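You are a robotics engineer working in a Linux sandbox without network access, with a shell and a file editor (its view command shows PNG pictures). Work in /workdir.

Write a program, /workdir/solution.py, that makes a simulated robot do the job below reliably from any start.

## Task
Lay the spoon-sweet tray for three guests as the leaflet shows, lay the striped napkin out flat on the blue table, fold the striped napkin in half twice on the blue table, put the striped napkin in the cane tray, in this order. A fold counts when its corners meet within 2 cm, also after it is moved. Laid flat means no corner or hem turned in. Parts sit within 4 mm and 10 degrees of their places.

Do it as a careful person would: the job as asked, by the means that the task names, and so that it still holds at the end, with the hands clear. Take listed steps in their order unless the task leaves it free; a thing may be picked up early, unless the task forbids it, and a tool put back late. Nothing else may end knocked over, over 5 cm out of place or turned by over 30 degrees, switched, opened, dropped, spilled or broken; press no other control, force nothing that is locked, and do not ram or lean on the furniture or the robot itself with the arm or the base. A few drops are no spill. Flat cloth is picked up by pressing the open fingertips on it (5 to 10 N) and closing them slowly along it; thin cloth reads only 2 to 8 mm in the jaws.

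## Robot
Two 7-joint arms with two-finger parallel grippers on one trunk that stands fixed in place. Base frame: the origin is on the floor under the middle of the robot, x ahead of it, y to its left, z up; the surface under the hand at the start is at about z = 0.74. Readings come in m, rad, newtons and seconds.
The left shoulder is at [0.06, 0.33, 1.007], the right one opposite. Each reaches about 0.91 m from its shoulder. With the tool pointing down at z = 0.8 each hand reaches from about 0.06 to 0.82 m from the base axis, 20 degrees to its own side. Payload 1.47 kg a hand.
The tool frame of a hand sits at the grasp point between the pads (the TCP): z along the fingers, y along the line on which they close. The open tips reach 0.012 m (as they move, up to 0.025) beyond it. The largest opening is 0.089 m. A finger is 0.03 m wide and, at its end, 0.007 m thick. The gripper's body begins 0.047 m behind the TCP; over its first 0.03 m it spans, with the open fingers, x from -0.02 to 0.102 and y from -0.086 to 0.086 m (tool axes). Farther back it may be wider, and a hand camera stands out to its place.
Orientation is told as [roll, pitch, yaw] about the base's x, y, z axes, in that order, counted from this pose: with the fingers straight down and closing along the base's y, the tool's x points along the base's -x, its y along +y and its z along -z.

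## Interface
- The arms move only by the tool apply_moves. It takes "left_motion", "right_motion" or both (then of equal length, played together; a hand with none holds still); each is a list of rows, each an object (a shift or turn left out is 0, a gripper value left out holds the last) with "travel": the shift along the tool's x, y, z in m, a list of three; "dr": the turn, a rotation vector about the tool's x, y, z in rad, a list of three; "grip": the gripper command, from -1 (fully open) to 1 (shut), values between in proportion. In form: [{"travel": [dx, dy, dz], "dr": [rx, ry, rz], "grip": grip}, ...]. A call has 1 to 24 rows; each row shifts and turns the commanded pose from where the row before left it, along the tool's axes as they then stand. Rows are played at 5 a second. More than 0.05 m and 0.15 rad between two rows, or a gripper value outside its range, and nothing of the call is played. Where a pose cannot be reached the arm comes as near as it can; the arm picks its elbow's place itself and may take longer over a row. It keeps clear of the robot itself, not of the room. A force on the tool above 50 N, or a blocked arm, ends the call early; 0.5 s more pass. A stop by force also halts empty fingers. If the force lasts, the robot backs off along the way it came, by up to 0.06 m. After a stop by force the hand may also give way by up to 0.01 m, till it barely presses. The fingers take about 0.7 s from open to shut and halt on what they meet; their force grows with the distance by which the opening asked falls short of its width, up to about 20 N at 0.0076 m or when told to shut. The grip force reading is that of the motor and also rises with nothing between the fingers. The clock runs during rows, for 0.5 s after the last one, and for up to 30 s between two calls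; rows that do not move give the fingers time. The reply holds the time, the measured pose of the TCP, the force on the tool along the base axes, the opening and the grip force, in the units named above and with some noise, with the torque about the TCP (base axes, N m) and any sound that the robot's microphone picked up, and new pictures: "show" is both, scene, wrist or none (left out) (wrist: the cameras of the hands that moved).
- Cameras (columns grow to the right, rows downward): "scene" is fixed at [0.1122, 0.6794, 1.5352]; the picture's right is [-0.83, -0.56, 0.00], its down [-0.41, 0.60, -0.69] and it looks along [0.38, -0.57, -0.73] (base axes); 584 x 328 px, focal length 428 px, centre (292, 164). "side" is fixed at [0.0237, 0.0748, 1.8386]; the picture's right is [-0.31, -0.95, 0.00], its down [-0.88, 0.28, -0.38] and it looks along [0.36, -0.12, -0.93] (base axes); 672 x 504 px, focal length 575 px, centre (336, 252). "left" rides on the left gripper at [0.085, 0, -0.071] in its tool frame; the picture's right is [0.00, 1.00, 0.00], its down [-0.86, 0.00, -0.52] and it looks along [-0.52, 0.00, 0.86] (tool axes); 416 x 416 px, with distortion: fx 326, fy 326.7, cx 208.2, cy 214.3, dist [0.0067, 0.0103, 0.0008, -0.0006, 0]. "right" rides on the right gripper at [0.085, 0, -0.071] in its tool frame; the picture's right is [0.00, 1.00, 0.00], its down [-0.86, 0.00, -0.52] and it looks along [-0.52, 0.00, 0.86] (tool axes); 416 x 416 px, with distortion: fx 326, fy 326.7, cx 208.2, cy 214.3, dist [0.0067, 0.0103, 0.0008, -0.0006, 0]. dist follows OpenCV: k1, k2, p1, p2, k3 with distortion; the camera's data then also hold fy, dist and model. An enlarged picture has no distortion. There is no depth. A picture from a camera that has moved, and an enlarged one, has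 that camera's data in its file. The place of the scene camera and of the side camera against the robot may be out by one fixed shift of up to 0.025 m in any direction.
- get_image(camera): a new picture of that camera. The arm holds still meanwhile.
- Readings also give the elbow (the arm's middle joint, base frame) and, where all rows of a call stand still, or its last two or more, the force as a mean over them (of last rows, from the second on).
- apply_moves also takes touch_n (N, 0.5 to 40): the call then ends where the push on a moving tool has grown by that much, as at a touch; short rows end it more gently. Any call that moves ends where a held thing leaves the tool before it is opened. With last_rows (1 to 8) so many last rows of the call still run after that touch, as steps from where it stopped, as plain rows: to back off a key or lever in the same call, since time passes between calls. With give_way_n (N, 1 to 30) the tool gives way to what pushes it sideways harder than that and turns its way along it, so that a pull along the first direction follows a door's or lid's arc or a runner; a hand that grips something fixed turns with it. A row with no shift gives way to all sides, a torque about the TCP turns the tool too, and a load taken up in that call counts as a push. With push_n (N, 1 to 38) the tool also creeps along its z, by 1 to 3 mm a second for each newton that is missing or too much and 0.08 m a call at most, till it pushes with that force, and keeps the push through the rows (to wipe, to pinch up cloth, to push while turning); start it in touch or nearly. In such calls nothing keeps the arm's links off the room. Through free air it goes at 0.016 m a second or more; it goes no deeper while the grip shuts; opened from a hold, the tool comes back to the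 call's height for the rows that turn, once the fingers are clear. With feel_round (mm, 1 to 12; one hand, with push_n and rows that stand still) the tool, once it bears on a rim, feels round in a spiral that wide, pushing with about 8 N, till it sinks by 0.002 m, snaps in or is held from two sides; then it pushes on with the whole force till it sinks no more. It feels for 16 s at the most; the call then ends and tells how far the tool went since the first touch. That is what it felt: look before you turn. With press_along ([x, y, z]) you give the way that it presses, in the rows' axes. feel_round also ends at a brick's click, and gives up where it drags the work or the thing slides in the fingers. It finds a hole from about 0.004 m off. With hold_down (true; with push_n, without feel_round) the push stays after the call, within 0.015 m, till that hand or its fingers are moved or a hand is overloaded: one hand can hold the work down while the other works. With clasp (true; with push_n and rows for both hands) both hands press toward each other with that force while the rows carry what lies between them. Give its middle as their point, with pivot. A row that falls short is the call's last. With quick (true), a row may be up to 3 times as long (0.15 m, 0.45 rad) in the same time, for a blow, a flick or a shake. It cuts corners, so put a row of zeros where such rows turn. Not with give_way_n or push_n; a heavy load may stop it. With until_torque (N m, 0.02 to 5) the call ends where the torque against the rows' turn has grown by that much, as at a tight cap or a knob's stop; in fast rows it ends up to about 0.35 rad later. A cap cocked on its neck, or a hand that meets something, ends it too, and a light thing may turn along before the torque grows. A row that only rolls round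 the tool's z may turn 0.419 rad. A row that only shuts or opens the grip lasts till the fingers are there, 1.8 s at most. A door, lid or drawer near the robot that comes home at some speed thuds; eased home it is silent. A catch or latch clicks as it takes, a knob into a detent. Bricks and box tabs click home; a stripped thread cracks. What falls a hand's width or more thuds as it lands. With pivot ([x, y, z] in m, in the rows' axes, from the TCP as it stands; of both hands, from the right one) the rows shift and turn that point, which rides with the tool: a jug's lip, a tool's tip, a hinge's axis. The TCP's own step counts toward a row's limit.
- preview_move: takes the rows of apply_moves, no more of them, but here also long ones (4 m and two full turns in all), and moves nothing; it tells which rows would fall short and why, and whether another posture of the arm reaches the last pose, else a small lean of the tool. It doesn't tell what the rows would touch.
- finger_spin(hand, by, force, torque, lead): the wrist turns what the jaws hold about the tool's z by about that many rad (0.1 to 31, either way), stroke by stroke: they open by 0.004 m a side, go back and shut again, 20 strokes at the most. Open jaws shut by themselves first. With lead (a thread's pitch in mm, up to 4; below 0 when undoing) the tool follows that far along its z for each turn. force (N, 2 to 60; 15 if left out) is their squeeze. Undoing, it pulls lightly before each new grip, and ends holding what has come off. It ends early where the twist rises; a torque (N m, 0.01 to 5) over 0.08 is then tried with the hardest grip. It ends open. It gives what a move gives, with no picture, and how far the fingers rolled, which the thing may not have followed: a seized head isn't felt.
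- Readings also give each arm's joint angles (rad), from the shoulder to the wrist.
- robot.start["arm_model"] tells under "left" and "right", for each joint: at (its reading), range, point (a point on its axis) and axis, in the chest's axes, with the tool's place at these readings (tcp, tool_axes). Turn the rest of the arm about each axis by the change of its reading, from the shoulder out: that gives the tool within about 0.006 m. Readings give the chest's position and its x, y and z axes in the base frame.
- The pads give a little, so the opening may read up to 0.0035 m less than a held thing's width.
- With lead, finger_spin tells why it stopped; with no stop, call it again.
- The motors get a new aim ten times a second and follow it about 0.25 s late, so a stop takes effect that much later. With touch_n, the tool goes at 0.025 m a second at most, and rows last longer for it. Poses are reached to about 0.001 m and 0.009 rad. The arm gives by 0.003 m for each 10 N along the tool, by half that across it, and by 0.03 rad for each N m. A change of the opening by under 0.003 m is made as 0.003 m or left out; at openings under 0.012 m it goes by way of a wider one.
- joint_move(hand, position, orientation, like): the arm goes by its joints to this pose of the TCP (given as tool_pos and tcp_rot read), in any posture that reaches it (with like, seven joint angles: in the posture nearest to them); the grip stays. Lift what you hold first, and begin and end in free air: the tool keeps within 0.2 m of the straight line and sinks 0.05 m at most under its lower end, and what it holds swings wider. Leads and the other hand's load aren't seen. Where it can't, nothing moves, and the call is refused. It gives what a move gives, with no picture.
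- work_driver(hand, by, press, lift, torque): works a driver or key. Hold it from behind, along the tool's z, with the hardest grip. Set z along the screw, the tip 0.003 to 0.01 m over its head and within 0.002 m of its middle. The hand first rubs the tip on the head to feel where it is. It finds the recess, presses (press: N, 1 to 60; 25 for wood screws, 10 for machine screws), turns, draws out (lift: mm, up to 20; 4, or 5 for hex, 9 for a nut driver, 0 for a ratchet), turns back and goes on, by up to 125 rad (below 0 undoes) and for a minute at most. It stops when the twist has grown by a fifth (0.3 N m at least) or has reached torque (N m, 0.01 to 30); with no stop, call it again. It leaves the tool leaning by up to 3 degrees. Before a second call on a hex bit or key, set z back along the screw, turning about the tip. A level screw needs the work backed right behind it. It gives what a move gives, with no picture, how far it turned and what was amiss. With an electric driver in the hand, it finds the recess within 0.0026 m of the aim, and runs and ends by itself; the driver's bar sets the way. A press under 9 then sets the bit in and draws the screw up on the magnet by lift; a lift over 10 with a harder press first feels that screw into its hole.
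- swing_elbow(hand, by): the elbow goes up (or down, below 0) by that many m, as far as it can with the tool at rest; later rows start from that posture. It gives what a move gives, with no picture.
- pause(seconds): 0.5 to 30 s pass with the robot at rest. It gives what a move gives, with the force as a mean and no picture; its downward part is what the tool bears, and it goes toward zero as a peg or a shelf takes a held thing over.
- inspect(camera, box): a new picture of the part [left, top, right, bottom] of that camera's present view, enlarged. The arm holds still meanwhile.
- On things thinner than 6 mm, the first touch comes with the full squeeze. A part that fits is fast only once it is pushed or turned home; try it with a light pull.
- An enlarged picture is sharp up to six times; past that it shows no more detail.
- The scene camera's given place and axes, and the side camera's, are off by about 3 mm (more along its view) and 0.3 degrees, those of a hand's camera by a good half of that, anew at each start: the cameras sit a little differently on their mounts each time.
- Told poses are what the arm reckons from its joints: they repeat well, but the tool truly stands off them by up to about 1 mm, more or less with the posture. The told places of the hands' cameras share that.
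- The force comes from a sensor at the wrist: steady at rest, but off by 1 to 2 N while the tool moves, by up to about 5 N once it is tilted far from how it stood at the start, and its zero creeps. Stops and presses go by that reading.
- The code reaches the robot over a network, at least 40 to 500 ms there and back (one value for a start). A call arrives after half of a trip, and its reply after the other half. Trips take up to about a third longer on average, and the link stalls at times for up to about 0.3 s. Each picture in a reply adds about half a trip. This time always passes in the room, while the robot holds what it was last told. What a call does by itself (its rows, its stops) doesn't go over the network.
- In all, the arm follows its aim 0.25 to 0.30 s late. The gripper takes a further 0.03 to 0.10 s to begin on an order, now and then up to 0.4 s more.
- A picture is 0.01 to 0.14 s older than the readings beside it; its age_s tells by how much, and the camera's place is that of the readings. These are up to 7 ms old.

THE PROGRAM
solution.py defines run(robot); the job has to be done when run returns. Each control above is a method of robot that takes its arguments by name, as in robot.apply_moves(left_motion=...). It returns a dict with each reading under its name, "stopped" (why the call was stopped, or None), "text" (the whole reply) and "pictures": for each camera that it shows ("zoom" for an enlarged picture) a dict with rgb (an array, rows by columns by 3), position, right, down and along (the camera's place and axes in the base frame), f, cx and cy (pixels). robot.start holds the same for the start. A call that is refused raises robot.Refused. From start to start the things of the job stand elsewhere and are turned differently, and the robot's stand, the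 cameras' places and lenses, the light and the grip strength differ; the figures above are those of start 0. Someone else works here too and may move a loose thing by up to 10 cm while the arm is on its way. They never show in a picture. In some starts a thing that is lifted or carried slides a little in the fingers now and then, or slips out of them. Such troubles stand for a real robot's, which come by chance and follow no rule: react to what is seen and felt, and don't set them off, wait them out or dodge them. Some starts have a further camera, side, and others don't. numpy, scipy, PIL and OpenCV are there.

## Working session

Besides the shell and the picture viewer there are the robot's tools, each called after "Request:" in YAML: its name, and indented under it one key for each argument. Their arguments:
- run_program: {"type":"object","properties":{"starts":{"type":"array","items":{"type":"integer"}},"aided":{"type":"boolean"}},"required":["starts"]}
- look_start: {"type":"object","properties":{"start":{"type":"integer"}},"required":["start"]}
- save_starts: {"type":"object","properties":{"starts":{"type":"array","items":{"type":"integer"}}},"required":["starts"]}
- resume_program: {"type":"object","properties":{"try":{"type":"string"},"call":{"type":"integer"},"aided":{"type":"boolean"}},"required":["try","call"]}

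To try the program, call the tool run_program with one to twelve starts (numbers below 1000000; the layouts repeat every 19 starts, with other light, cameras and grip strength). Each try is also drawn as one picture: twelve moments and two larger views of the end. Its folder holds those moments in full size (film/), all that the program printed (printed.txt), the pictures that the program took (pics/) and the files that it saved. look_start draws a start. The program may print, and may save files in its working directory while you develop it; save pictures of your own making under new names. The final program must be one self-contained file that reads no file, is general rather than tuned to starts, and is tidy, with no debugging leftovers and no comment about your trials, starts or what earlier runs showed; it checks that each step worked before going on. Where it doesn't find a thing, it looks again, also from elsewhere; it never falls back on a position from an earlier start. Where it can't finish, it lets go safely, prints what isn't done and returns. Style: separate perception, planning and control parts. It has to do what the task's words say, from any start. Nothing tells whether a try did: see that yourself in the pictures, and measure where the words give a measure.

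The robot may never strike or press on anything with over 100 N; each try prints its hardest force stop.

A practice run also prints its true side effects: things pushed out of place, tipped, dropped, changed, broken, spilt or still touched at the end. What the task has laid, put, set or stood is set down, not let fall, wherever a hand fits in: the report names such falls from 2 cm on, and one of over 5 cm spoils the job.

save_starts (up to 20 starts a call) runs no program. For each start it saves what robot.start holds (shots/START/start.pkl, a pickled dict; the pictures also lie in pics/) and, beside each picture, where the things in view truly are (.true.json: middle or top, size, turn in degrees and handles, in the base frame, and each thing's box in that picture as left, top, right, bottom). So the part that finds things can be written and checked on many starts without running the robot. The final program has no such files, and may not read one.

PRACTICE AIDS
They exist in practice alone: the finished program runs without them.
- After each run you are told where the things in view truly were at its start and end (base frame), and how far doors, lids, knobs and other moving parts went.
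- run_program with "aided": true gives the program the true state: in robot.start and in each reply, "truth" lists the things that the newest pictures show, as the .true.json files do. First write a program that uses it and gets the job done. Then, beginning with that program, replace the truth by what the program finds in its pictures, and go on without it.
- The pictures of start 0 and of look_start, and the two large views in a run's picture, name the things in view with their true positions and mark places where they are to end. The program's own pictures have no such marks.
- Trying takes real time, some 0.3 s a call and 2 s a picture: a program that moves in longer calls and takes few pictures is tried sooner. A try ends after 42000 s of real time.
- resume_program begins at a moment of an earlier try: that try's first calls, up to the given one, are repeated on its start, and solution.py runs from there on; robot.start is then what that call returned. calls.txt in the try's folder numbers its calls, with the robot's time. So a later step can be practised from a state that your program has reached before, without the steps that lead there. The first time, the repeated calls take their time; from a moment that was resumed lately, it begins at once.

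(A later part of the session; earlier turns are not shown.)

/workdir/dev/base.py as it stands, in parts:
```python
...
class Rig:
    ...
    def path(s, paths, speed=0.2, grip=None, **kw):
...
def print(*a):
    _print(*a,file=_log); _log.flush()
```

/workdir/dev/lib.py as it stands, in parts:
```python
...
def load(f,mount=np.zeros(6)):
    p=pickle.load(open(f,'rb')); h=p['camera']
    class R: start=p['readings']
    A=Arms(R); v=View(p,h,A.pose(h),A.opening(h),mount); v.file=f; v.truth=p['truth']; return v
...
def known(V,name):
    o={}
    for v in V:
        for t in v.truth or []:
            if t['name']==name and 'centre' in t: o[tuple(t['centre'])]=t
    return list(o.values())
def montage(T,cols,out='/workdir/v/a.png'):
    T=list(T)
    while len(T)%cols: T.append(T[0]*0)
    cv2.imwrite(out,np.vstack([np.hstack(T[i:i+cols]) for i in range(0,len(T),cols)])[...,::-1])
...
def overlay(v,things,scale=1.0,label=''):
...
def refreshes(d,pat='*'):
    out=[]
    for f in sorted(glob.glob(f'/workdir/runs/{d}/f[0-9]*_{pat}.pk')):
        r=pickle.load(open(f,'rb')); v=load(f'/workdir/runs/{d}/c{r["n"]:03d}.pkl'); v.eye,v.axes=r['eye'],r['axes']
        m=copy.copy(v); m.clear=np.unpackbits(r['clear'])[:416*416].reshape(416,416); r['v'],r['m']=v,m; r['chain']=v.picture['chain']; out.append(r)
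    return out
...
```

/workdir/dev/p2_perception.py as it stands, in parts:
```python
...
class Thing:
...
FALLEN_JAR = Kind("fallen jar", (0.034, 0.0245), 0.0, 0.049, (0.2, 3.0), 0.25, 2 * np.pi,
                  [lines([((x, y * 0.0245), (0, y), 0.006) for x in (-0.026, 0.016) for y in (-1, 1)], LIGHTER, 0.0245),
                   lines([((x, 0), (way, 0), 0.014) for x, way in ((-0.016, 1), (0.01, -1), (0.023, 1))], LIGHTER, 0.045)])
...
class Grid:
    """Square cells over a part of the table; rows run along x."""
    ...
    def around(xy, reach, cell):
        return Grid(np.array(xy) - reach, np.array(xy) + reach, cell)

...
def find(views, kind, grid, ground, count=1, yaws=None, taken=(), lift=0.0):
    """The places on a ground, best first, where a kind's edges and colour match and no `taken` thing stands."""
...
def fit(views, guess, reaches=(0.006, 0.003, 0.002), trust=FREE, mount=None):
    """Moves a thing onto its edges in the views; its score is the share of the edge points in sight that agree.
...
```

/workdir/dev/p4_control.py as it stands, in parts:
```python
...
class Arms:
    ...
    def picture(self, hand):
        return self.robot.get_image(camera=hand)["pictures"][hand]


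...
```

```bash
cd /workdir/runs; for s in 285 286 287 289 290 291; do echo "== $s"; grep -v '^  #' 065_start$s/log.txt | grep -E '^(TOPPLED|RIGHT|WIDTHS|ASLANT|SETBACK|ROCK|BACK|FORKS (held|done|end)|TROUBLE|TRAY)' | sed -E 's/^(ROCK w[0-9.]+ y\+ is tray .. slot [-0-9.]+) .* ([^ ]+ [^ ]+)$/\1 .. \2/; s/FORKS (....?) \[[^]]*\]/\1/' | cut -c1-200 | tr '\n' '|' | sed 's/|held/\nheld/g'; echo; done
```

```text
== 285
TOPPLED jar|SETBACK it slipped in the fingers|RIGHT right [ 0.3209 -0.082 ] -0.74|ASLANT False 0.048|TOPPLED glass|SETBACK it slipped in the fingers|RIGHT left [0.5213 0.4627] -1.22|WIDTHS [44.  46.8]|ASLANT True 0.0468
held []|ROCK w25.1 y+ is tray -1 slot -0.8 .. 15.2:-1.3 15.8:-2.6|BACK -8.0:0.0|done ['x-24 y1.9 yaw0 tilt1']
held ['x-0 y0.1 yaw14 tilt0', 'x-24 y0.9 yaw0 tilt0']|ROCK w25.1 y+ is tray -1 slot -1.0 .. 13.7:0.3 14.5:-2.1|BACK -9.1:0.2|done ['x-0 y0.1 yaw0 tilt1', 'x-24 y0.9 yaw0 tilt0']
held ['x-0 y1.1 yaw0 tilt0', 'x-24 y0.9 yaw0 tilt0', 'x24 y1.5 yaw0 tilt0']|ROCK w25.1 y+ is tray -1 slot 0.0 .. 15.1:-0.3 15.4:-2.4|BACK -7.8:0.1|done ['x-0 y1.1 yaw0 tilt0', 'x-24 y0.9 yaw0 tilt0', 'x24 y2.5 yaw0 tilt1']|TRAY DONE 563|end ['x-0 y1.1 yaw0 tilt0', 'x-24 y0.9 yaw0 tilt0', 'x24 y2.5 yaw0 tilt1']|
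== 286
TOPPLED jar|SETBACK it slipped in the fingers|RIGHT left [ 0.4297 -0.0213] -2.26|SETBACK it is not where it was|RIGHT left [ 0.4297 -0.0213] -2.26|SETBACK it is not where it was|RIGHT left [ 0.4297 -0.0213] -2.26|ASLANT True 0.048|TOPPLED glass|SETBACK it slipped in the fingers|RIGHT left [0.648  0.4492] 1.3|WIDTHS [47.5 45.1]|ASLANT False 0.0473
held ['x-24 y-0.2 yaw-15 tilt0']|ROCK w24.8 y+ is tray -1 slot 0.4 .. 13.6:-0.5 14.1:-2.7|BACK -9.4:0.3|done ['x-24 y-3.2 yaw0 tilt4']
held ['x-0 y0.1 yaw8 tilt0', 'x-24 y-3.2 yaw0 tilt4']|ROCK w25.6 y+ is tray -1 slot 0.7 .. 14.4:-0.7 15.1:-3.3|BACK -7.8:-0.1|done ['x-1 y-4.0 yaw0 tilt6', 'x-25 y-3.4 yaw0 tilt4']
held ['x-1 y-4.0 yaw0 tilt6', 'x-25 y-3.4 yaw0 tilt4', 'x24 y-0.5 yaw-10 tilt0']|ROCK w24.8 y+ is tray -1 slot 0.6 .. 14.0:-1.9 14.4:-3.6|BACK -9.2:0.1|done ['x-0 y-5.0 yaw0 tilt6', 'x-25 y-4.3 yaw0 tilt6', 'x24 y0.5 yaw0 tilt1']|TRAY DONE 604|end ['x-0 y-5.0 yaw0 tilt6', 'x-25 y-4.3 yaw0 tilt6', 'x24 y0.5 yaw0 tilt1']|
== 287
TOPPLED jar|SETBACK it slipped in the fingers|RIGHT left [0.6215 0.5414] -1.14|ASLANT True 0.048|TOPPLED glass|SETBACK it slipped in the fingers|RIGHT left [0.6186 0.4432] 1.7|WIDTHS [47.7 45.3]|ASLANT False 0.0471
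held ['x-24 y-0.4 yaw-14 tilt0']|ROCK w24.9 y+ is tray -1 slot 0.7 .. 14.5:-1.7 15.4:-2.7|BACK -8.1:-0.1|done ['x-24 y0.8 yaw0 tilt1']
held ['x-0 y-1.8 yaw14 tilt0', 'x-24 y0.8 yaw0 tilt0']|ROCK w25.2 y+ is tray -1 slot -0.4 .. 13.7:-0.2 14.2:-2.6|BACK -9.1:0.4|done ['x-1 y0.3 yaw-1 tilt0', 'x-25 y-0.2 yaw0 tilt0']
held ['x-1 y0.3 yaw-1 tilt0', 'x-25 y-0.2 yaw0 tilt0', 'x24 y-1.5 yaw0 tilt0']|ROCK w24.9 y+ is tray -1 slot 0.3 .. 13.8:-0.6 14.9:-2.8|BACK -9.4:-0.3|done ['x-1 y0.3 yaw-1 tilt0', 'x-25 y-0.2 yaw0 tilt0', 'x23 y0.7 yaw0 tilt2']|TRAY DONE 536|end ['x-1 y0.3 yaw-1 tilt0', 'x-25 y-0.2 yaw0 tilt0', 'x23 y0.7 yaw0 tilt2']|
== 289
TOPPLED jar|SETBACK it slipped in the fingers|TOPPLED glass|SETBACK it slipped in the fingers|RIGHT left [0.5068 0.3839] 1.62|WIDTHS [47.6 45.6]|ASLANT False 0.0476
held ['x-22 y-0.2 yaw-13 tilt1']|ROCK w24.4 y+ is tray -1 slot 1.4 .. 12.5:0.0 13.9:-2.4|BACK -10.4:0.2|done ['x-23 y1.9 yaw0 tilt2']
held ['x-23 y1.9 yaw0 tilt2', 'x0 y-0.1 yaw11 tilt0']|ROCK w24.4 y+ is tray -1 slot 1.9 .. 12.7:0.0 14.2:-2.1|BACK -9.1:0.1|done ['x-23 y1.9 yaw0 tilt2', 'x0 y1.9 yaw0 tilt2']
held ['x-23 y1.9 yaw0 tilt2', 'x0 y1.9 yaw0 tilt2', 'x24 y-0.2 yaw0 tilt0']|ROCK w25.2 y+ is tray -1 slot 0.8 .. 12.5:-0.1 13.5:-2.6|BACK -9.8:0.2|done ['x-23 y1.9 yaw0 tilt2', 'x0 y1.9 yaw0 tilt2', 'x24 y1.8 yaw0 tilt1']|TRAY DONE 582|end ['x-23 y1.9 yaw0 tilt2', 'x0 y1.9 yaw0 tilt2', 'x24 y1.8 yaw0 tilt1']|
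== 290
TOPPLED jar|SETBACK it slipped in the fingers|SETBACK it is not to be seen|SETBACK it is not to be seen|RIGHT left [0.3571 0.1267] -1.7|SETBACK it is not where it was|RIGHT left [0.3571 0.1267] -1.7|SETBACK it is not where it was|SETBACK it is not to be seen|RIGHT left [0.3571 0.1267] -1.7|ASLANT True 0.048|TOPPLED glass|SETBACK it slipped in the fingers|RIGHT left [0.4636 0.4461] -0.82|WIDTHS [43.2 45.6]|ASLANT True 0.046
held ['x-23 y0.0 yaw-13 tilt1']|ROCK w24.4 y+ is tray -1 slot 0.5 .. 13.2:0.4 14.5:-2.3|BACK -8.7:0.3|done ['x-24 y1.1 yaw0 tilt1']
held ['x-24 y1.1 yaw0 tilt0', 'x1 y0.2 yaw14 tilt1']|ROCK w25.6 y+ is tray -1 slot -0.1 .. 14.6:-1.5 15.0:-3.6|BACK -7.9:0.0|done ['x-24 y0.1 yaw0 tilt0', 'x1 y-4.8 yaw0 tilt6']
held ['x-24 y0.1 yaw0 tilt0', 'x1 y-4.8 yaw0 tilt6', 'x25 y-0.6 yaw-1 tilt0']|ROCK w24.4 y+ is tray -1 slot -0.6 .. 13.5:0.3 14.7:-2.3|BACK -9.5:0.3|done ['x-24 y0.1 yaw0 tilt0', 'x1 y-4.8 yaw0 tilt6', 'x25 y1.4 yaw0 tilt1']|TRAY DONE 820|end ['x-24 y0.1 yaw0 tilt0', 'x1 y-4.8 yaw0 tilt6', 'x25 y1.4 yaw0 tilt1']|
== 291
TOPPLED jar|SETBACK it slipped in the fingers|RIGHT right [ 0.4099 -0.047 ] -0.82|ASLANT False 0.0479|TOPPLED glass|SETBACK it slipped in the fingers|RIGHT left [0.6259 0.3982] 1.62|WIDTHS [47.6 45.1]|ASLANT False 0.0476
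held ['x23 y0.6 yaw-14 tilt1']|ROCK w25.2 y+ is tray +1 slot 0.8 .. 15.2:-1.1 15.6:-3.2|BACK -8.1:0.0|done ['x23 y-0.5 yaw0 tilt1']
held ['x-1 y0.4 yaw13 tilt1', 'x23 y-0.5 yaw0 tilt0']|ROCK w25.2 y+ is tray +1 slot -0.6 .. 14.0:-0.9 14.5:-2.5|BACK -9.5:0.1|done ['x0 y-1.7 yaw0 tilt1', 'x23 y-0.5 yaw0 tilt0']
held ['x-25 y0.4 yaw0 tilt0', 'x0 y-1.7 yaw0 tilt1', 'x23 y-0.5 yaw0 tilt0']|ROCK w25.5 y+ is tray +1 slot 0.6 .. 14.9:-0.2 15.4:-2.1|BACK -8.2:0.1|done ['x-24 y4.4 yaw0 tilt6', 'x0 y0.3 yaw0 tilt1', 'x23 y-0.5 yaw0 tilt0']|TRAY DONE 633|end ['x-24 y4.4 yaw0 tilt6', 'x0 y0.3 yaw0 tilt1', 'x23 y-0.5 yaw0 tilt0']|
```

```bash
cd /workdir/runs; for s in 282 283; do echo "== $s"; grep -v '^  #' 065_start$s/log.txt | grep -vE '^(DOWN|   align|survey|mount)' | sed 's/np.float..//g; s/array//g' | cut -c1-210 | tail -42; done
```

```text
== 282
   refresh glass [0.6243 0.1557] [ 0.0006 -0.0004] 0.0 0.9531
SEATED glass [ 0.5528 -0.3878] True
PLAN glass Transfer(hand='left', tilt=0.0, pick=P(0.6920 0.4168 h0.0701 y3.32 l-0.00,-0.00), place=P(0.6271 0.2210 h0.0781 y8.33 l-0.00,0.00), cost=(0.09464543028313747))
   refresh glass [0.692  0.4172] [0.     0.0004] 0.0 0.9375
TOPPLED glass
STRAY [('glass', ([0.506 , 0.0849]), (0.0), (0.15), (0.33))]
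SETBACK it slipped in the fingers
PLAN glass Transfer(hand='left', tilt=0.0, pick=P(0.4838 0.4207 h0.0701 y3.32 l-0.00,-0.00), place=P(0.6270 0.2208 h0.0781 y8.33 l-0.00,0.00), cost=(0.09439319851158398))
   refresh glass [0.4841 0.4211] [0.0003 0.0004] 0.0 0.8846
   refresh dish [0.3902 0.4203] [0.0002 0.0003] 0.0 1.0
   refresh glass [0.6281 0.2206] [ 0.0008 -0.0009] 0.0 0.9688
SEATED glass [ 0.8174 -0.8961] True
SETBACK it is not to be seen
PLAN glass Transfer(hand='left', tilt=0.0, pick=P(0.2743 0.1264 h0.0701 y2.71 l-0.00,0.00), place=P(0.6302 0.2858 h0.0781 y8.33 l-0.00,0.00), cost=(0.13436710193191534))
   refresh glass [0.2739 0.1279] [-0.0004  0.0014] 0.0 0.1562
STRAY [('glass', ([0.5494, 0.0827]), (0.0), (0.15), (0.48))]
SETBACK it is not where it was
STRAY [('glass', ([0.5501, 0.082 ]), (0.0), (0.15), (0.51))]
SETBACK it is not to be seen
STRAY [('glass', ([0.5497, 0.0824]), (0.0), (0.15), (0.48))]
SETBACK it is not to be seen
SETBACK it is not to be seen
PLAN glass Transfer(hand='right', tilt=0.0, pick=P(0.4472 -0.5871 h0.0701 y2.53 l-0.00,0.00), place=P(0.6303 0.2859 h0.0781 y10.42 l-0.00,-0.00), cost=(1007.267319301214))
UNWIND left [-0.52, -0.475, -0.349, 2.08, -0.159, 1.513, 0.138]
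   refresh serving tray [0.5883 0.1844] [-0.0008  0.0015] 0.002 0.8698
   refresh serving tray [0.5901 0.1859] [0.0018 0.0015] -0.0018 0.6552
   refresh serving tray [0.59   0.1889] [-0.0001  0.0029] -0.0043 0.5986
   refresh serving tray [0.586  0.1885] [-0.004  -0.0004] 0.0039 0.5938
   refresh serving tray [0.5868 0.1874] [ 0.0008 -0.0011] 0.0014 0.8874
   refresh glass [ 0.4456 -0.5826] [-0.0016  0.0045] 0.0 0.0781
STRAY [('glass', ([0.5494, 0.0743]), (0.0), (0.18), (0.47))]
SETBACK it is not where it was
STRAY [('glass', ([0.5489, 0.0835]), (0.0), (0.17), (0.46))]
SETBACK it is not to be seen
STRAY [('glass', ([0.5494, 0.075 ]), (0.0), (0.19), (0.47))]
SETBACK it is not to be seen
STRAY [('glass', ([0.5487, 0.075 ]), (0.0), (0.17), (0.46))]
SETBACK it is not to be seen
SETBACK it is not to be seen
TROUBLE a glass is not in its pocket: it is not to be seen
UNWIND right [-0.52, -0.476, -0.349, 2.082, -0.161, 1.513, 0.115]
FORKS end [0.589 0.185] []
== 283
   refresh jar [0.359  0.1509] [0.0001 0.0103] 0.0 1.0
   refresh dish [0.2686 0.2284] [ 0.0001 -0.0003] 0.0 1.0
   refresh jar [0.5342 0.056 ] [0.0005 0.0011] 0.0 1.0
SEATED jar [0.5319 1.0733] True
PLAN glass Transfer(hand='left', tilt=0.0, pick=P(0.5516 0.4433 h0.0701 y3.40 l-0.00,-0.00), place=P(0.5403 0.1296 h0.0781 y8.55 l-0.00,0.00), cost=(0.05134116787226093))
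   refresh glass [0.5518 0.443 ] [ 0.0001 -0.0003] 0.0 0.875
   refresh dish [0.4272 0.4384] [-0.0001 -0.0002] 0.0 1.0
   refresh glass [0.5406 0.1294] [ 0.0004 -0.0002] 0.0 0.9219
SEATED glass [ 0.4141 -0.2415] True
PLAN glass Transfer(hand='left', tilt=0.0, pick=P(0.6374 0.5200 h0.0701 y3.49 l-0.00,-0.00), place=P(0.5459 0.1944 h0.0781 y8.29 l-0.00,0.00), cost=(0.0894244616414654))
   refresh glass [0.6375 0.5198] [ 0.0001 -0.0002] 0.0 0.8594
TOPPLED glass
SETBACK it slipped in the fingers
PLAN glass Transfer(hand='left', tilt=-0.55, pick=P(0.8631 0.3102 h0.0623 y3.05 l0.55,-0.05), place=P(0.5461 0.1943 h0.0703 y8.02 l0.09,-0.54), cost=(104.0101645106829))
   refresh glass [0.8646 0.3126] [0.0016 0.0023] 0.0 0.0156
SETBACK it is not where it was
PLAN glass Transfer(hand='left', tilt=-0.55, pick=P(0.8629 0.3136 h0.0623 y3.05 l0.55,-0.05), place=P(0.5461 0.1942 h0.0703 y8.03 l0.09,-0.54), cost=(104.06516171162889))
   refresh glass [0.8658 0.3252] [0.0029 0.0117] 0.0 0.0469
SETBACK it is not where it was
PLAN glass Transfer(hand='left', tilt=-0.55, pick=P(0.8337 0.3241 h0.0623 y2.27 l0.35,-0.42), place=P(0.5460 0.1943 h0.0703 y8.03 l0.09,-0.54), cost=(93.81040911548374))
   refresh glass [0.8281 0.3301] [-0.0056  0.006 ] 0.0 0.0938
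SETBACK it is not where it was
PLAN glass Transfer(hand='left', tilt=-0.55, pick=P(0.8569 0.3119 h0.0623 y3.05 l0.55,-0.05), place=P(0.5460 0.1944 h0.0703 y8.03 l0.09,-0.54), cost=(108.07748477453099))
   refresh glass [0.8672 0.3162] [0.0103 0.0043] 0.0 0.0469
SETBACK it is not where it was
PLAN glass Transfer(hand='left', tilt=-0.55, pick=P(0.8574 0.3148 h0.0623 y3.14 l0.55,-0.00), place=P(0.5460 0.1945 h0.0703 y8.03 l0.09,-0.54), cost=(107.95219339848278))
   refresh glass [0.8548 0.3229] [-0.0027  0.0081] 0.0 0.0312
SETBACK it is not where it was
PLAN glass Transfer(hand='left', tilt=-0.55, pick=P(0.8326 0.3244 h0.0623 y2.27 l0.35,-0.42), place=P(0.5461 0.1944 h0.0703 y8.03 l0.09,-0.54), cost=(93.55182326739532))
   refresh glass [0.8231 0.331 ] [-0.0095  0.0066] 0.0 0.0781
SETBACK it is not where it was
PLAN glass Transfer(hand='left', tilt=-0.55, pick=P(0.8323 0.3240 h0.0623 y2.27 l0.35,-0.42), place=P(0.5460 0.1944 h0.0703 y8.03 l0.09,-0.54), cost=(87.67741076933248))
   refresh glass [0.8214 0.3307] [-0.0109  0.0067] 0.0 0.1094
SETBACK it is not where it was
PLAN glass Transfer(hand='left', tilt=-0.55, pick=P(0.8312 0.3264 h0.0623 y2.27 l0.35,-0.42), place=P(0.5460 0.1944 h0.0703 y8.03 l0.09,-0.54), cost=(90.17914890493597))
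   refresh glass [0.8254 0.3309] [-0.0058  0.0045] 0.0 0.0781
SETBACK it is not where it was
PLAN glass Transfer(hand='left', tilt=-0.55, pick=P(0.8308 0.3244 h0.0623 y2.27 l0.35,-0.42), place=P(0.5460 0.1943 h0.0703 y8.03 l0.09,-0.54), cost=(93.20290435401374))
   refresh glass [0.8213 0.3303] [-0.0094  0.0059] 0.0 0.0781
SETBACK it is not where it was
TROUBLE a glass is not in its pocket: it is not where it was
FORKS end [0.507 0.156] []
```

```bash
cd /workdir/runs; grep -n -B6 -A4 -i "force on\|blocked\|above 50\|stopped" 065_start283/log.txt | cut -c1-220 | head -50; cat ../dev/t73.py; cat ../dev/lib.py
```

```text
316-  #271 t568/738 survey<check_hold<put R P(0.2518 -0.6209 h0.3594 y2.21 l-0.00,0.00) F[0.1,0.6,-0.4] w0.0887 g0
317-survey [('serving tray', array([0.5067, 0.1577]), np.float64(4.62), np.float64(0.67)), ('cane tray', array([ 0.3987, -0.4474]), np.float64(1.36), np.float64(0.9)), ('leaflet', array([0.747, 0.094]), np.float64(0.0), 
318-SETBACK it slipped in the fingers
319-PLAN glass Transfer(hand='left', tilt=-0.55, pick=P(0.8631 0.3102 h0.0623 y3.05 l0.55,-0.05), place=P(0.5461 0.1943 h0.0703 y8.02 l0.09,-0.54), cost=np.float64(104.0101645106829))
320-  #272 t586/762 travel<hover_over<pick L P(0.8586 0.3120 h0.3270 y3.06 l0.54,-0.05) F[0.3,0.0,-0.2] w0.0636 g0 left hand out of reach, approa..the arm can: row 19 (row 19: the arm is stretched; short by 0.005 m and 0
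321-  #273 t587/763 travel<hover_over<pick L P(0.8393 0.3095 h0.3302 y3.06 l0.54,-0.05) F[-0.4,0.6,-1.1] w0.0636 g0
322:  #274 t590/765 travel<hover_over<pick L P(0.8643 0.3102 h0.2042 y3.07 l0.51,-0.07) F[-0.4,0.8,0.7] w0.0636 g0 stopped in row 6 (left hand): the arm was blocked (hand on something outsid
323-  #275 pic left look<hover_over<pick
324-   refresh glass [0.8646 0.3126] [0.0016 0.0023] 0.0 0.0156
325-  #276 t592/767 survey<hover_over<pick L P(0.8623 0.3090 h0.3157 y3.07 l0.54,-0.07) F[0.3,0.3,-0.8] w0.0636 g0 R P(0.2516 -0.6205 h0.3602 y2.21 l0.00,-0.00) F[-0.2,0.1,-0.1] w0.0887 g0 left hand out of reach, approa.
326-  #277 t596/770 survey<hover_over<pick L P(0.3729 0.3188 h0.3715 y3.11 l0.36,-0.01) F[-0.2,0.3,-0.4] w0.0884 g0 R P(0.3723 -0.4476 h0.3709 y2.78 l0.34,-0.13) F[-0.2,-0.2,0.4] w0.0887 g0
--
348-  #299 t625/794 survey<hover_over<pick R P(0.3734 -0.1838 h0.3703 y3.58 l0.33,0.15) F[0.4,-0.2,0.7] w0.0887 g0
349-  #300 pic right look<survey<hover_over
350-  #301 t630/797 survey<hover_over<pick R P(0.2507 -0.6176 h0.3611 y2.20 l-0.01,0.00) F[-0.4,0.2,0.1] w0.0887 g0
351-survey [('serving tray', array([0.5067, 0.1576]), np.float64(4.62), np.float64(0.69)), ('cane tray', array([ 0.3986, -0.4474]), np.float64(1.36), np.float64(0.9)), ('leaflet', array([0.7466, 0.098 ]), np.float64(-0.0
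352-SETBACK it is not where it was
353-PLAN glass Transfer(hand='left', tilt=-0.55, pick=P(0.8629 0.3136 h0.0623 y3.05 l0.55,-0.05), place=P(0.5461 0.1942 h0.0703 y8.03 l0.09,-0.54), cost=np.float64(104.06516171162889))
354:  #302 t650/824 travel<hover_over<pick L P(0.8697 0.3149 h0.2029 y3.07 l0.53,-0.06) F[0.9,-1.4,-0.1] w0.0636 g0 stopped in row 23 (left hand): the arm was blocked (hand on something outsi
355-  #303 pic left look<hover_over<pick
356-   refresh glass [0.8658 0.3252] [0.0029 0.0117] 0.0 0.0469
357-  #304 t652/826 survey<hover_over<pick L P(0.8672 0.3150 h0.3063 y3.07 l0.55,-0.06) F[0.1,0.0,-1.0] w0.0636 g0 R P(0.2503 -0.6176 h0.3602 y2.20 l-0.01,0.00) F[0.1,0.1,0.2] w0.0887 g0 left hand out of reach, approa..s
358-  #305 t657/829 survey<hover_over<pick L P(0.3730 0.3204 h0.3705 y3.11 l0.36,-0.01) F[0.2,0.0,-0.5] w0.0884 g0 R P(0.3723 -0.4479 h0.3716 y2.78 l0.34,-0.13) F[0.5,-0.2,1.5] w0.0887 g0
--
417-  #360 t753/924 survey<hover_over<pick R P(0.3728 -0.1835 h0.3707 y3.58 l0.33,0.15) F[0.1,-0.3,1.6] w0.0887 g0
418-  #361 pic right look<survey<hover_over
419-  #362 t758/927 survey<hover_over<pick R P(0.2522 -0.6180 h0.3592 y2.21 l-0.00,0.00) F[-0.1,0.1,0.1] w0.0887 g0
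420-survey [('serving tray', array([0.5066, 0.1578]), np.float64(4.62), np.float64(0.69)), ('cane tray', array([ 0.3983, -0.4475]), np.float64(1.35), np.float64(0.9)), ('leaflet', array([0.7441, 0.09  ]), np.float64(0.01
421-SETBACK it is not where it was
422-PLAN glass Transfer(hand='left', tilt=-0.55, pick=P(0.8569 0.3119 h0.0623 y3.05 l0.55,-0.05), place=P(0.5460 0.1944 h0.0703 y8.03 l0.09,-0.54), cost=np.float64(108.07748477453099))
423:  #363 t776/957 travel<hover_over<pick L P(0.8617 0.3101 h0.2048 y3.07 l0.51,-0.08) F[0.7,0.6,2.3] w0.0636 g0 stopped in row 23 (left hand): the arm was blocked (hand on something outsi
424-  #364 pic left look<hover_over<pick
425-   refresh glass [0.8672 0.3162] [0.0103 0.0043] 0.0 0.0469
426-  #365 t779/960 survey<hover_over<pick L P(0.8578 0.3099 h0.3252 y3.07 l0.54,-0.07) F[0.0,0.5,-1.1] w0.0636 g0 R P(0.2521 -0.6181 h0.3601 y2.20 l-0.00,0.00) F[-0.2,-0.1,-0.1] w0.0887 g0 left hand out of reach, approa
427-  #366 t783/963 survey<hover_over<pick L P(0.3736 0.3198 h0.3719 y3.11 l0.36,-0.01) F[-0.2,-0.1,-0.3] w0.0884 g0 R P(0.3725 -0.4484 h0.3703 y2.78 l0.34,-0.13) F[0.1,0.1,1.3] w0.0887 g0
--
450-  #389 t814/989 survey<hover_over<pick R P(0.3730 -0.1842 h0.3703 y3.58 l0.33,0.16) F[0.7,-1.1,0.7] w0.0887 g0
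451-  #390 pic right look<survey<hover_over
452-  #391 t818/992 survey<hover_over<pick R P(0.2493 -0.6196 h0.3641 y2.19 l-0.00,-0.01) F[-0.2,-0.2,-0.3] w0.0887 g0
453-survey [('serving tray', array([0.5067, 0.1578]), np.float64(4.62), np.float64(0.68)), ('cane tray', array([ 0.3988, -0.4469]), np.float64(1.36), np.float64(0.89)), ('leaflet', array([0.7444, 0.094 ]), np.float64(0.0
454-SETBACK it is not where it was
455-PLAN glass Transfer(hand='left', tilt=-0.55, pick=P(0.8574 0.3148 h0.0623 y3.14 l0.55,-0.00), place=P(0.5460 0.1945 h0.0703 y8.03 l0.09,-0.54), cost=np.float64(107.95219339848278))
456:  #392 t836/1016 travel<hover_over<pick L P(0.8576 0.3159 h0.2116 y3.15 l0.55,0.00) F[-0.3,0.5,-0.1] w0.0636 g0 stopped in row 22 (left hand): the force on the tool passed its limit at 88
457-  #393 pic left look<hover_over<pick
458-   refresh glass [0.8548 0.3229] [-0.0027  0.0081] 0.0 0.0312
459-  #394 t838/1018 survey<hover_over<pick L P(0.8571 0.3159 h0.3323 y3.15 l0.55,0.00) F[-0.2,0.2,-1.5] w0.0636 g0 R P(0.2490 -0.6200 h0.3597 y2.20 l-0.01,-0.01) F[-0.1,0.2,0.0] w0.0887 g0 left hand out of reach, approa
460-  #395 t842/1021 survey<hover_over<pick L P(0.3718 0.3195 h0.3707 y3.11 l0.36,-0.01) F[0.0,-0.2,-0.8] w0.0884 g0 R P(0.3734 -0.4476 h0.3718 y2.78 l0.34,-0.13) F[-0.3,-0.4,0.9] w0.0887 g0
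from t67 import *
import time,os
K=int(os.environ.get('K',11)); EPS=float(os.environ.get('EPS',0.07))
def grain_field(views, grid, heights):
    total, count = np.zeros(grid.shape, np.complex64), np.zeros(grid.shape, np.float32)
    for view in views:
        colour, seen = view.sample(lifted(grid.xy, heights))
        shade = cv2.morphologyEx(colour, cv2.MORPH_TOPHAT, cv2.getStructuringElement(cv2.MORPH_ELLIPSE, (K, K))).min(-1)
        step = (cv2.Sobel(shade, -1, 0, 1) + 1j * cv2.Sobel(shade, -1, 1, 0)) / 4
        seen = cv2.erode(seen.astype(np.uint8), None)
        total -= seen * step ** 2 / (np.abs(step) ** 2 + EPS ** 2)
        count += seen
    return total / np.maximum(count, 1)
def strip(lo,hi,half): return patch(np.arange(lo,hi+1e-6,0.002),np.arange(-half,half+1e-6,0.002))
def glass_score(views,grid,S,keep):
    W=[v.without(keep) for v in views]
    on=S.tray.gap(grid.xy)
    f=grain_field(W,grid,0.0215+CORK_TOP*(on<0))*(S.table.gap(grid.xy)<-0.005)
    f*=(on<-0.008)|~ndimage.binary_dilation(colour_field(views,grid,0.0215,lambda c:c@WARMTH>0.5)>0.3,iterations=3)
    best,by=np.zeros(grid.shape),np.zeros(grid.shape)
    for yaw in np.arange(0,np.pi,np.pi/36):
        along=(f*np.exp(-2j*yaw)).real.astype(np.float32); T=turn2(yaw).T
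        g=lambda lo,hi,half=0.02:gather(along,strip(lo,hi,half)@T,1.0,grid.cell)
        s=(2*np.minimum(g(-0.036,0),g(0,0.036))+g(-0.036,0.036))/3-0.5*(np.maximum(g(-0.075,-0.045),0)+np.maximum(g(0.045,0.075),0))
        by[s>best]=yaw; best=np.maximum(best,s)
    return best,by
def cached(d,k):
    f='/tmp/case_%s_%d.pk'%(d.strip(),k); d=d.strip()
    V=[load('/workdir/runs/%s/c%03d.pkl'%(d,n)) for n in surveys(d)[k]]
    K_={x.name:x for x in (TRAY,JAR,GLASS,DISH,BLOCK,BASKET,LEAFLET)}
    if not os.path.exists(f):
        _,S,lying=case(d,k); pk=lambda t:t and (t.kind.name,t.xy,t.yaw,t.kind.half,getattr(t,'match',0))
        pickle.dump(([pk(t) for t in (S.table,S.tray,S.block,S.basket,S.leaflet,*S.loose)],[(a.name,b) for a,b in S.seated],S.napkin,lying),open(f,'wb'))
    T,seated,nap,lying=pickle.load(open(f,'rb')); S=Scene(); TT=[]
    for t in T:
        TT.append(t and Thing(K_.get(t[0]) or Kind('t',t[3],0,0),t[1],t[2]))
        if t: TT[-1].match=t[4]
    S.table,S.tray,S.block,S.basket,S.leaflet,*S.loose=TT; S.seated=[(K_[a],b) for a,b in seated]; S.napkin=nap
    return V,S,lying
if __name__=='__main__':
    T=[]
    for d,k in list(CASES.items())+[(d,0) for d in ('031_start165','031_start168','032_start180','034_start203','054_start258','054_start260')]:
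        V,S,lying=cached(d,k); g=Grid(*Scene.AREA,0.0015); t0=time.time()
        keep=[s for s in S.solids() if s is not S.tray]
        b,by=glass_score(V,g,S,keep); c=np.unravel_index(b.argmax(),g.shape)
        x=lying[0] if lying else None; o=b.copy()
        if x: o[np.linalg.norm(g.xy-x['centre'][:2],axis=-1)<0.06]=0
        c2=np.unravel_index(o.argmax(),g.shape)
        print(d,k,len(S.seated),[(t.kind.name[0],round(t.match,2)) for t in S.loose if t.kind is not DISH],x and x['name'],'peak %.2f'%b[c],x and np.round(1000*(g.xy[c]-x['centre'][:2])),round(np.degrees(by[c])),x and (x['yaw']+90)%180,'| other %.2f'%o[c2],g.xy[c2],'tray %.3f nap %.2f'%(S.tray.gap(g.xy[c2]),dist(S.napkin,g.xy[c2])),'%.1fs'%(time.time()-t0))
        T.append(cv2.resize(np.clip(b*900,0,255).astype(np.uint8)[::-1,::-1,None].repeat(3,2),None,fx=0.33,fy=0.33,interpolation=cv2.INTER_AREA))
    montage(T,4)
import glob,pickle,sys,os
_src=''.join(open(f).read() for f in sorted(glob.glob('/workdir/dev/p[0-9]*.py'),key=lambda f:f.replace('_','0')))
def note(*a): print(*a)
exec(compile(_src,'src','exec'))
np.set_printoptions(precision=4,suppress=True,linewidth=200)
def load(f,mount=np.zeros(6)):
    p=pickle.load(open(f,'rb')); h=p['camera']
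    class R: start=p['readings']
    A=Arms(R); v=View(p,h,A.pose(h),A.opening(h),mount); v.file=f; v.truth=p['truth']; return v
def views(d,mount=np.zeros(6)): return [load(f,mount) for f in sorted(glob.glob(f'/workdir/runs/{d}/c*.pkl'))]
def known(V,name):
    o={}
    for v in V:
        for t in v.truth or []:
            if t['name']==name and 'centre' in t: o[tuple(t['centre'])]=t
    return list(o.values())
def montage(T,cols,out='/workdir/v/a.png'):
    T=list(T)
    while len(T)%cols: T.append(T[0]*0)
    cv2.imwrite(out,np.vstack([np.hstack(T[i:i+cols]) for i in range(0,len(T),cols)])[...,::-1])
def plane(v,o,a,b,ha,hb,res,step=0.01,grid=0.3):
    S,T=np.meshgrid(np.arange(-ha,ha,res),np.arange(hb,-hb,-res))
    uv=v.project(np.array(o)+S[...,None]*np.array(a)+T[...,None]*np.array(b)).astype(np.float32)
    im=cv2.remap(v.picture['rgb'],uv,None,cv2.INTER_CUBIC); ov=im.copy()
    for k in range(-40,41):
        u=int(round((k*step+ha)/res)); w=int(round((hb-k*step)/res)); col=(255,0,0) if k==0 else (255,255,0) if k%5==0 else (255,255,255)
        cv2.line(ov,(u,0),(u,5000),col,1); cv2.line(ov,(0,w),(5000,w),col,1)
    return cv2.addWeighted(im,1-grid,ov,grid,0)
def overlay(v,things,scale=1.0,label=''):
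    im=v.picture['rgb'].copy(); im[v.clear==0]=(im[v.clear==0]*0.6+(0,0,60)).astype(np.uint8); im=cv2.resize(im,None,fx=scale,fy=scale,interpolation=cv2.INTER_CUBIC if scale>=1 else cv2.INTER_AREA)
    for t in things:
        (pts,nrm,h,rays),n=sight_edges(v,t,0.002); r=misfit(v,(pts,nrm,h,rays),t)
        for e in t.kind.edges:
            P=t.outward(e.points); N=e.normals@turn2(t.yaw).T; H=t.lift+e.height
            for u in v.project(lifted(P,H)): cv2.circle(im,tuple(((u+0.5)*scale).astype(int).tolist()),1,(255,0,0),-1)
        for u,a in zip(v.project(lifted(t.outward(pts),h+t.lift)),r): cv2.circle(im,tuple(((u+0.5)*scale).astype(int).tolist()),1,(0,255,0) if abs(a)<1.5 else (255,255,0),-1)
    cv2.putText(im,v.file.split('/')[-1][:-4]+' '+label,(4,14),0,0.45,(255,255,0),1)
    return im
def refreshes(d,pat='*'):
    out=[]
    for f in sorted(glob.glob(f'/workdir/runs/{d}/f[0-9]*_{pat}.pk')):
        r=pickle.load(open(f,'rb')); v=load(f'/workdir/runs/{d}/c{r["n"]:03d}.pkl'); v.eye,v.axes=r['eye'],r['axes']
        m=copy.copy(v); m.clear=np.unpackbits(r['clear'])[:416*416].reshape(416,416); r['v'],r['m']=v,m; r['chain']=v.picture['chain']; out.append(r)
    return out
KINDS={k.name:k for k in (TRAY,JAR,GLASS,DISH,BLOCK,BASKET)}
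```

```bash
cd /workdir/dev; cat t67.py | head -40; grep -h '^PLAN' ../runs/0{54,63,65}_*/log.txt | sed -E 's/^PLAN ([a-z ]+) Tr.*cost=(np.float64\()?([0-9.]+).*/\1 \3/' | awk '{c=$NF; if (c>10) print}' | sort | uniq -c | sort -k3 -n | tail -40; grep -h '^PLAN' ../runs/0{54,65}_*/log.txt | wc -l
```

```text
# surveys after slips -> cache of (views, truth)
import sys,re; sys.path.insert(0,'/workdir/dev')
from lib import *
import lib
def surveys(d):
    out=[]; cur=[]
    for l in open('/workdir/runs/'+d+'/log.txt'):
        m=re.match(r'  #(\d+) pic \w+ look<survey',l)
        if m: cur.append(int(m[1]))
        if l.startswith('survey') and cur: out.append(cur[:11]); cur=[]
    return out
CASES={'015_start141':1,'031_start165':1,'031_start165 ':-1,'031_start167':1,'031_start168':1,'031_start170':1,'032_start180':1,'034_start203':1,'045_start240':-1}
def case(d,k):
    d=d.strip(); V=[load('/workdir/runs/%s/c%03d.pkl'%(d,n)) for n in surveys(d)[k]]; S=Scene()
    tr=lambda name:known(V,name)
    t=tr('serving tray')[0]; tray=Thing(TRAY,np.array(t['centre'][:2]),np.radians(t['yaw'])); S.tray=tray
    for kind,name in ((JAR,'fig sweet jar'),(GLASS,'guest glass'),(DISH,'sweet dish')):
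        for p in POCKETS[kind.name]:
            if any(dist(x['centre'][:2],tray.outward(p))<0.005 and x['tilt']<5 for x in tr(name)): S.seated.append((kind,p))
    S.survey(V); lying=[x for n in ('fig sweet jar','guest glass','sweet dish','sweet fork') for x in tr(n) if x['tilt']>12]
    return V,S,lying
if __name__=='__main__':
    for d,k in CASES.items():
        V,S,lying=case(d,k); print(d,len(surveys(d.strip())),len(S.seated),[t.kind.name for t in S.loose],[(x['name'],x['centre'],x['yaw'],x['tilt']) for x in lying])
      1 fallen jar 58.05687200877921
      1 glass 87.67741076933248
      1 glass 90.17914890493597
      1 glass 93.20290435401374
      1 glass 93.55182326739532
      1 glass 93.81040911548374
      1 glass 104.0101645106829
      1 glass 104.06516171162889
      1 glass 107.95219339848278
      1 glass 108.07748477453099
      1 glass 1007.267319301214
303
```

```bash
cd /workdir/runs; for s in 286 290; do echo "== $s"; grep -v '^  #' 065_start$s/log.txt | grep -E '^(STRAY|SETBACK|RIGHT|   refresh fallen|ASLANT|TOPP)' | sed 's/np.float..//g; s/array//g' | cut -c1-260 | head -24; done; echo; grep -v '^  #' 065_start288/log.txt | sed -n '/^BACK/,$p' | sed 's/np.float..//g; s/array//g' | cut -c1-160 | grep -v align | head -60
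```

```text
== 286
TOPPLED jar
STRAY [('jar', ([0.6636, 0.0739]), (0.0), (0.3), (0.55)), ('fallen jar', ([ 0.4068, -0.0084]), (4.29), (0.6), (0.89)), ('fallen jar', ([0.6748, 0.0673]), (6.15), (0.31), (0.57))]
SETBACK it slipped in the fingers
RIGHT left [ 0.4297 -0.0213] -2.26
   refresh fallen jar [ 0.4058 -0.0088] [-0.0011 -0.0004] 0.0185 0.375
STRAY [('jar', ([0.6639, 0.0725]), (0.0), (0.29), (0.47)), ('fallen jar', ([ 0.4068, -0.0087]), (4.28), (0.61), (0.91)), ('fallen jar', ([0.675, 0.068]), (6.17), (0.31), (0.64))]
SETBACK it is not where it was
RIGHT left [ 0.4297 -0.0213] -2.26
   refresh fallen jar [ 0.4056 -0.0087] [-0.0012  0.    ] 0.0262 0.4107
STRAY [('jar', ([0.6633, 0.0736]), (0.0), (0.3), (0.54)), ('fallen jar', ([ 0.4069, -0.0086]), (4.28), (0.59), (0.88)), ('fallen jar', ([0.6735, 0.0647]), (6.06), (0.32), (0.61))]
SETBACK it is not where it was
RIGHT left [ 0.4297 -0.0213] -2.26
   refresh fallen jar [ 0.4074 -0.0053] [0.0006 0.0033] 0.022 0.5357
ASLANT True 0.048
TOPPLED glass
STRAY [('glass', ([0.583 , 0.0738]), (0.0), (0.13), (0.46)), ('fallen glass', ([0.6435, 0.421 ]), (2.18), (0.18), 0.8)]
SETBACK it slipped in the fingers
RIGHT left [0.648  0.4492] 1.3
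   refresh fallen glass [0.642 0.427] [-0.0015  0.006 ] 0.0 0.8
ASLANT False 0.0473
== 290
TOPPLED jar
STRAY [('jar', ([0.525 , 0.1062]), (0.0), (0.2), (0.33)), ('fallen jar', ([0.176 , 0.4318]), (6.31), (0.45), (0.42)), ('fallen jar', ([0.5139, 0.2059]), (6.25), (0.27), (0.4))]
SETBACK it slipped in the fingers
STRAY [('jar', ([0.4753, 0.0921]), (0.0), (0.2), (0.28)), ('fallen jar', ([0.1756, 0.4297]), (6.21), (0.46), (0.5)), ('fallen jar', ([0.5131, 0.206 ]), (6.25), (0.27), (0.41))]
SETBACK it is not to be seen
STRAY [('jar', ([0.4758, 0.0913]), (0.0), (0.21), (0.39)), ('fallen jar', ([0.3616, 0.0972]), (4.79), (0.46), (0.73)), ('fallen jar', ([0.514 , 0.2061]), (6.25), (0.27), (0.37))]
SETBACK it is not to be seen
RIGHT left [0.3571 0.1267] -1.7
   refresh fallen jar [ 0.3991 -0.0397] [ 0.0375 -0.1369] 0.6836 0.5
   refresh fallen jar [ 0.4292 -0.0905] [ 0.0301 -0.0508] -0.2833 0.3393
STRAY [('jar', ([0.4453, 0.1317]), (0.0), (0.2), (0.46)), ('fallen jar', ([0.3631, 0.0969]), (4.81), (0.46), (0.72)), ('fallen jar', ([0.5139, 0.2056]), (6.25), (0.27), (0.37))]
SETBACK it is not where it was
RIGHT left [0.3571 0.1267] -1.7
   refresh fallen jar [ 0.4102 -0.0027] [ 0.0471 -0.0996] 0.1278 0.5357
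   refresh fallen jar [ 0.4063 -0.0541] [-0.0039 -0.0515] -0.2406 0.3019
STRAY [('fallen jar', ([0.1759, 0.427 ]), (6.11), (0.49), (0.47)), ('fallen jar', ([0.5138, 0.206 ]), (6.25), (0.27), (0.38))]
SETBACK it is not where it was
STRAY [('fallen jar', ([0.3635, 0.0972]), (4.79), (0.47), (0.73)), ('fallen jar', ([0.5145, 0.206 ]), (6.25), (0.27), (0.36))]
SETBACK it is not to be seen
RIGHT left [0.3571 0.1267] -1.7
   refresh fallen jar [0.3589 0.0976] [-0.0046  0.0004] -0.0567 0.5179
ASLANT True 0.048
TOPPLED glass
STRAY [('glass', ([0.4958, 0.0111]), (0.0), (0.18), (0.47)), ('fallen glass', ([0.4815, 0.4015]), (0.52), (0.23), 0.8)]

BACK -10.0:0.7
FORKS done [0.547 0.307] ['x21 y-2.2 yaw0 tilt5']
RACKED left
PLAN fork Transfer(hand='left', tilt=0.0, pick=P(0.3596 0.1202 h0.1049 y1.61 l-0.00,0.00), place=P(0.4490 0.3468 h0.1129 y3.12 l-0.00,0.00), cost=(0.09794627101
   refresh fork block [0.3589 0.1416] [ 0.0004 -0.0026] -0.0028 1.0
TINES [-1.4    -0.56   96.7004]
DOWN fork 0 [0. 0.] 0.0419
DOWN fork 1 [ 0.  -1.6] 0.0417
DOWN fork 2 [0.  1.6] 0.0419
DOWN fork 3 [-1.5  0. ] 0.042
DOWN fork 4 [1.5 0. ] 0.043
TINES [-1.     -0.96   97.5926]
DOWN fork 5 [0. 0.] 0.0407
DOWN fork 6 [ 0.  -1.6] 0.0422
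DOWN fork 7 [0.  1.6] 0.0419
DOWN fork 8 [-1.5  0. ] 0.0421
DOWN fork 9 [1.5 0. ] 0.042
DOWN fork 10 [-1.5 -1.6] 0.042
DOWN fork 11 [-1.5  1.6] 0.0419
DOWN fork 12 [ 1.5 -1.6] 0.042
DOWN fork 13 [1.5 1.6] 0.0418
TINES [-2.6    -0.96   96.2022]
DOWN fork 14 [0. 0.] 0.0424
DOWN fork 15 [ 0.  -1.6] 0.0418
DOWN fork 16 [0.  1.6] 0.0417
DOWN fork 17 [-1.5  0. ] 0.0422
DOWN fork 18 [1.5 0. ] 0.0417
DOWN fork 19 [-1.5 -1.6] 0.0423
DOWN fork 20 [-1.5  1.6] 0.0411
DOWN fork 21 [ 1.5 -1.6] 0.0425
DOWN fork 22 [1.5 1.6] 0.042
DOWN fork 23 [-3.  0.] 0.0421
DOWN fork 24 [3. 0.] 0.0419
DOWN fork 25 [-3.  -1.6] 0.0421
DOWN fork 26 [-3.   1.6] 0.0413
survey [('serving tray', ([0.5473, 0.3091]), (3.12), (0.71)), ('cane tray', ([ 0.5158, -0.4034]), (1.01), (0.89)), ('leaflet', ([0.8534, 0.1979]), (0.16), (0.95
SETBACK it does not go in
PLAN fork Transfer(hand='left', tilt=0.0, pick=P(0.3598 0.1202 h0.1049 y1.60 l-0.00,0.00), place=P(0.4489 0.3467 h0.1129 y3.12 l-0.00,0.00), cost=(0.09947869024
   refresh fork block [0.3587 0.1418] [-0.0005 -0.0023] 0.0136 1.0
SETBACK the jaws missed it
PLAN fork Transfer(hand='left', tilt=0.0, pick=P(0.3596 0.1179 h0.1049 y1.61 l-0.00,0.00), place=P(0.4489 0.3467 h0.1129 y3.12 l-0.00,0.00), cost=(0.09757316049
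   refresh fork block [0.3588 0.1423] [0.0001 0.0004] -0.0017 1.0
SETBACK the jaws missed it
PLAN fork Transfer(hand='left', tilt=0.0, pick=P(0.3597 0.1183 h0.1049 y1.61 l-0.00,0.00), place=P(0.4489 0.3467 h0.1129 y3.12 l-0.00,0.00), cost=(0.09785208416
   refresh fork block [0.359  0.1419] [ 0.0002 -0.0004] -0.001 1.0
SETBACK the jaws missed it
PLAN fork Transfer(hand='left', tilt=0.0, pick=P(0.3599 0.1179 h0.1049 y1.61 l-0.00,0.00), place=P(0.4489 0.3467 h0.1129 y3.12 l-0.00,0.00), cost=(0.09790726020
   refresh fork block [0.3588 0.1419] [-0.0002 -0.    ] 0.0022 1.0
SETBACK the jaws missed it
PLAN fork Transfer(hand='left', tilt=0.0, pick=P(0.3598 0.1179 h0.1049 y1.61 l-0.00,0.00), place=P(0.4489 0.3467 h0.1129 y3.12 l-0.00,0.00), cost=(0.09766609030
   refresh fork block [0.3588 0.1417] [-0.     -0.0002] 0.0011 1.0
SETBACK the jaws missed it
TROUBLE a fork is not in the rack: the jaws missed it
FORKS end [0.547 0.307] ['x25 y-0.1 yaw0 tilt0']
```

```bash
cd /workdir/dev; cat > /tmp/a.py <<'E'
import sys; sys.path.insert(0,'/workdir/dev')
from lib import *
T=[]
for d in sorted(glob.glob('/workdir/runs/065_*')):
    d=d.split('/')[-1]
    for r in refreshes(d,'*jar'):
        if r['kind']!='fallen jar': continue
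        v=r['m']; t=Thing(FALLEN_JAR,*r['after'],r['lift']); tr=known([v],'fig sweet jar')
        b=Thing(FALLEN_JAR,*r['before'],r['lift'])
        f=fit([v],b,(0.009,0.004,0.002)); g=find([v],FALLEN_JAR,Grid.around(b.xy,0.18,0.0015),None,1,b.yaw+np.arange(-.8,.8,.03))
        c=np.array(tr[0]['centre'][:2]) if tr else np.zeros(2)
        print(d,r['n'],'before',np.round(1000*(b.xy-c)),'fit',np.round(1000*(f.xy-c)),'%.2f'%f.score,'find',[(np.round(1000*(x.xy-c)),round(x.match,2),round(x.score,2)) for x in g])
        T.append(overlay(v,[t],0.8,d[-3:]))
montage(T[:15],5)
for n in sorted(glob.glob('/workdir/runs/065_start288/c*.pkl')):
    v=load(n)if pickle.load(open(n,'rb'))['camera']!='scene' else None
    if v and v.picture['chain'][1] in('aim','sight_tines'):
        print(n[-8:],v.picture['chain'][1],v.tool.yaw.__round__(2),[(t['centre'],t['yaw'],t['tilt']) for t in known([v],'sweet fork') if t['centre'][2]>0.82])
E
OMP_NUM_THREADS=1 python3 /tmp/a.py | grep -v '\[\]$'
```

```text
065_start280 112 before [-0. -2.] fit [-4. -1.] 0.57 find [(array([-4., -1.]), np.float64(0.5), np.float64(0.61))]
065_start282 113 before [-1. -1.] fit [-4. -2.] 0.61 find [(array([-4., -2.]), np.float64(0.55), np.float64(0.61))]
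065_start283 169 before [ 0. -1.] fit [-3. -2.] 0.64 find [(array([-145.,  -64.]), np.float64(0.34), np.float64(0.3))]
065_start285 108 before [ 5. -0.] fit [ 2. -1.] 0.62 find [(array([ 2., -0.]), np.float64(0.55), np.float64(0.59))]
065_start286 111 before [1. 2.] fit [-0.  1.] 0.38 find [(array([3., 0.]), np.float64(0.4), np.float64(0.34))]
065_start286 164 before [1. 1.] fit [-0.  1.] 0.41 find [(array([3., 4.]), np.float64(0.36), np.float64(0.3))]
065_start286 218 before [1. 1.] fit [-0.  1.] 0.38 find [(array([3., 4.]), np.float64(0.4), np.float64(0.32))]
065_start287 108 before [-0.  1.] fit [-1.  4.] 0.62 find [(array([-1.,  4.]), np.float64(0.5), np.float64(0.62))]
065_start288 107 before [1. 2.] fit [2. 5.] 0.54 find [(array([2., 5.]), np.float64(0.47), np.float64(0.52))]
065_start290 221 before [ 2. -1.] fit [-4. -0.] 0.46 find [(array([  39., -137.]), np.float64(0.54), np.float64(0.43))]
065_start290 226 before [  39. -138.] fit [  44. -137.] 0.20 find [(array([100., -86.]), np.float64(0.52), np.float64(0.41))]
065_start290 281 before [ 3. -1.] fit [-4. -0.] 0.46 find [(array([  39., -138.]), np.float64(0.53), np.float64(0.48))]
065_start290 285 before [  50. -101.] fit [ 54. -97.] 0.25 find [(array([ 98., -90.]), np.float64(0.54), np.float64(0.48))]
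065_start290 389 before [ 4. -1.] fit [-2. -1.] 0.48 find [(array([  39., -139.]), np.float64(0.52), np.float64(0.5))]
065_start291 107 before [-1. -1.] fit [-0. -2.] 0.52 find [(array([-0., -2.]), np.float64(0.58), np.float64(0.52))]
c439.pkl sight_tines 5.01 [([0.389, 0.106, 0.922], -85.0, 0)]
c441.pkl aim 3.13 [([0.422, 0.348, 0.894], 167.0, 0)]
c473.pkl sight_tines 3.13 [([0.411, 0.417, 0.923], 168.0, 1)]
c475.pkl aim 3.12 [([0.425, 0.347, 0.893], 168.0, 1)]
c519.pkl sight_tines 3.13 [([0.411, 0.395, 0.922], 168.0, 4)]
c521.pkl aim 3.12 [([0.427, 0.346, 0.894], 168.0, 4)]
c568.pkl sight_tines 1.35 [([0.429, 0.107, 0.923], -87.0, 0)]
c570.pkl sight_tines 1.35 [([0.454, 0.107, 0.921], -87.0, 0)]
c572.pkl aim 3.12 [([0.451, 0.347, 0.895], 14.0, 0)]
c598.pkl sight_tines 3.12 [([0.409, 0.346, 0.923], 14.0, 0)]
c600.pkl aim 3.12 [([0.45, 0.346, 0.895], 13.0, 1)]
c653.pkl sight_tines 3.12 [([0.408, 0.343, 0.921], 13.0, 2)]
c655.pkl aim 3.12 [([0.45, 0.346, 0.894], 13.0, 2)]
```

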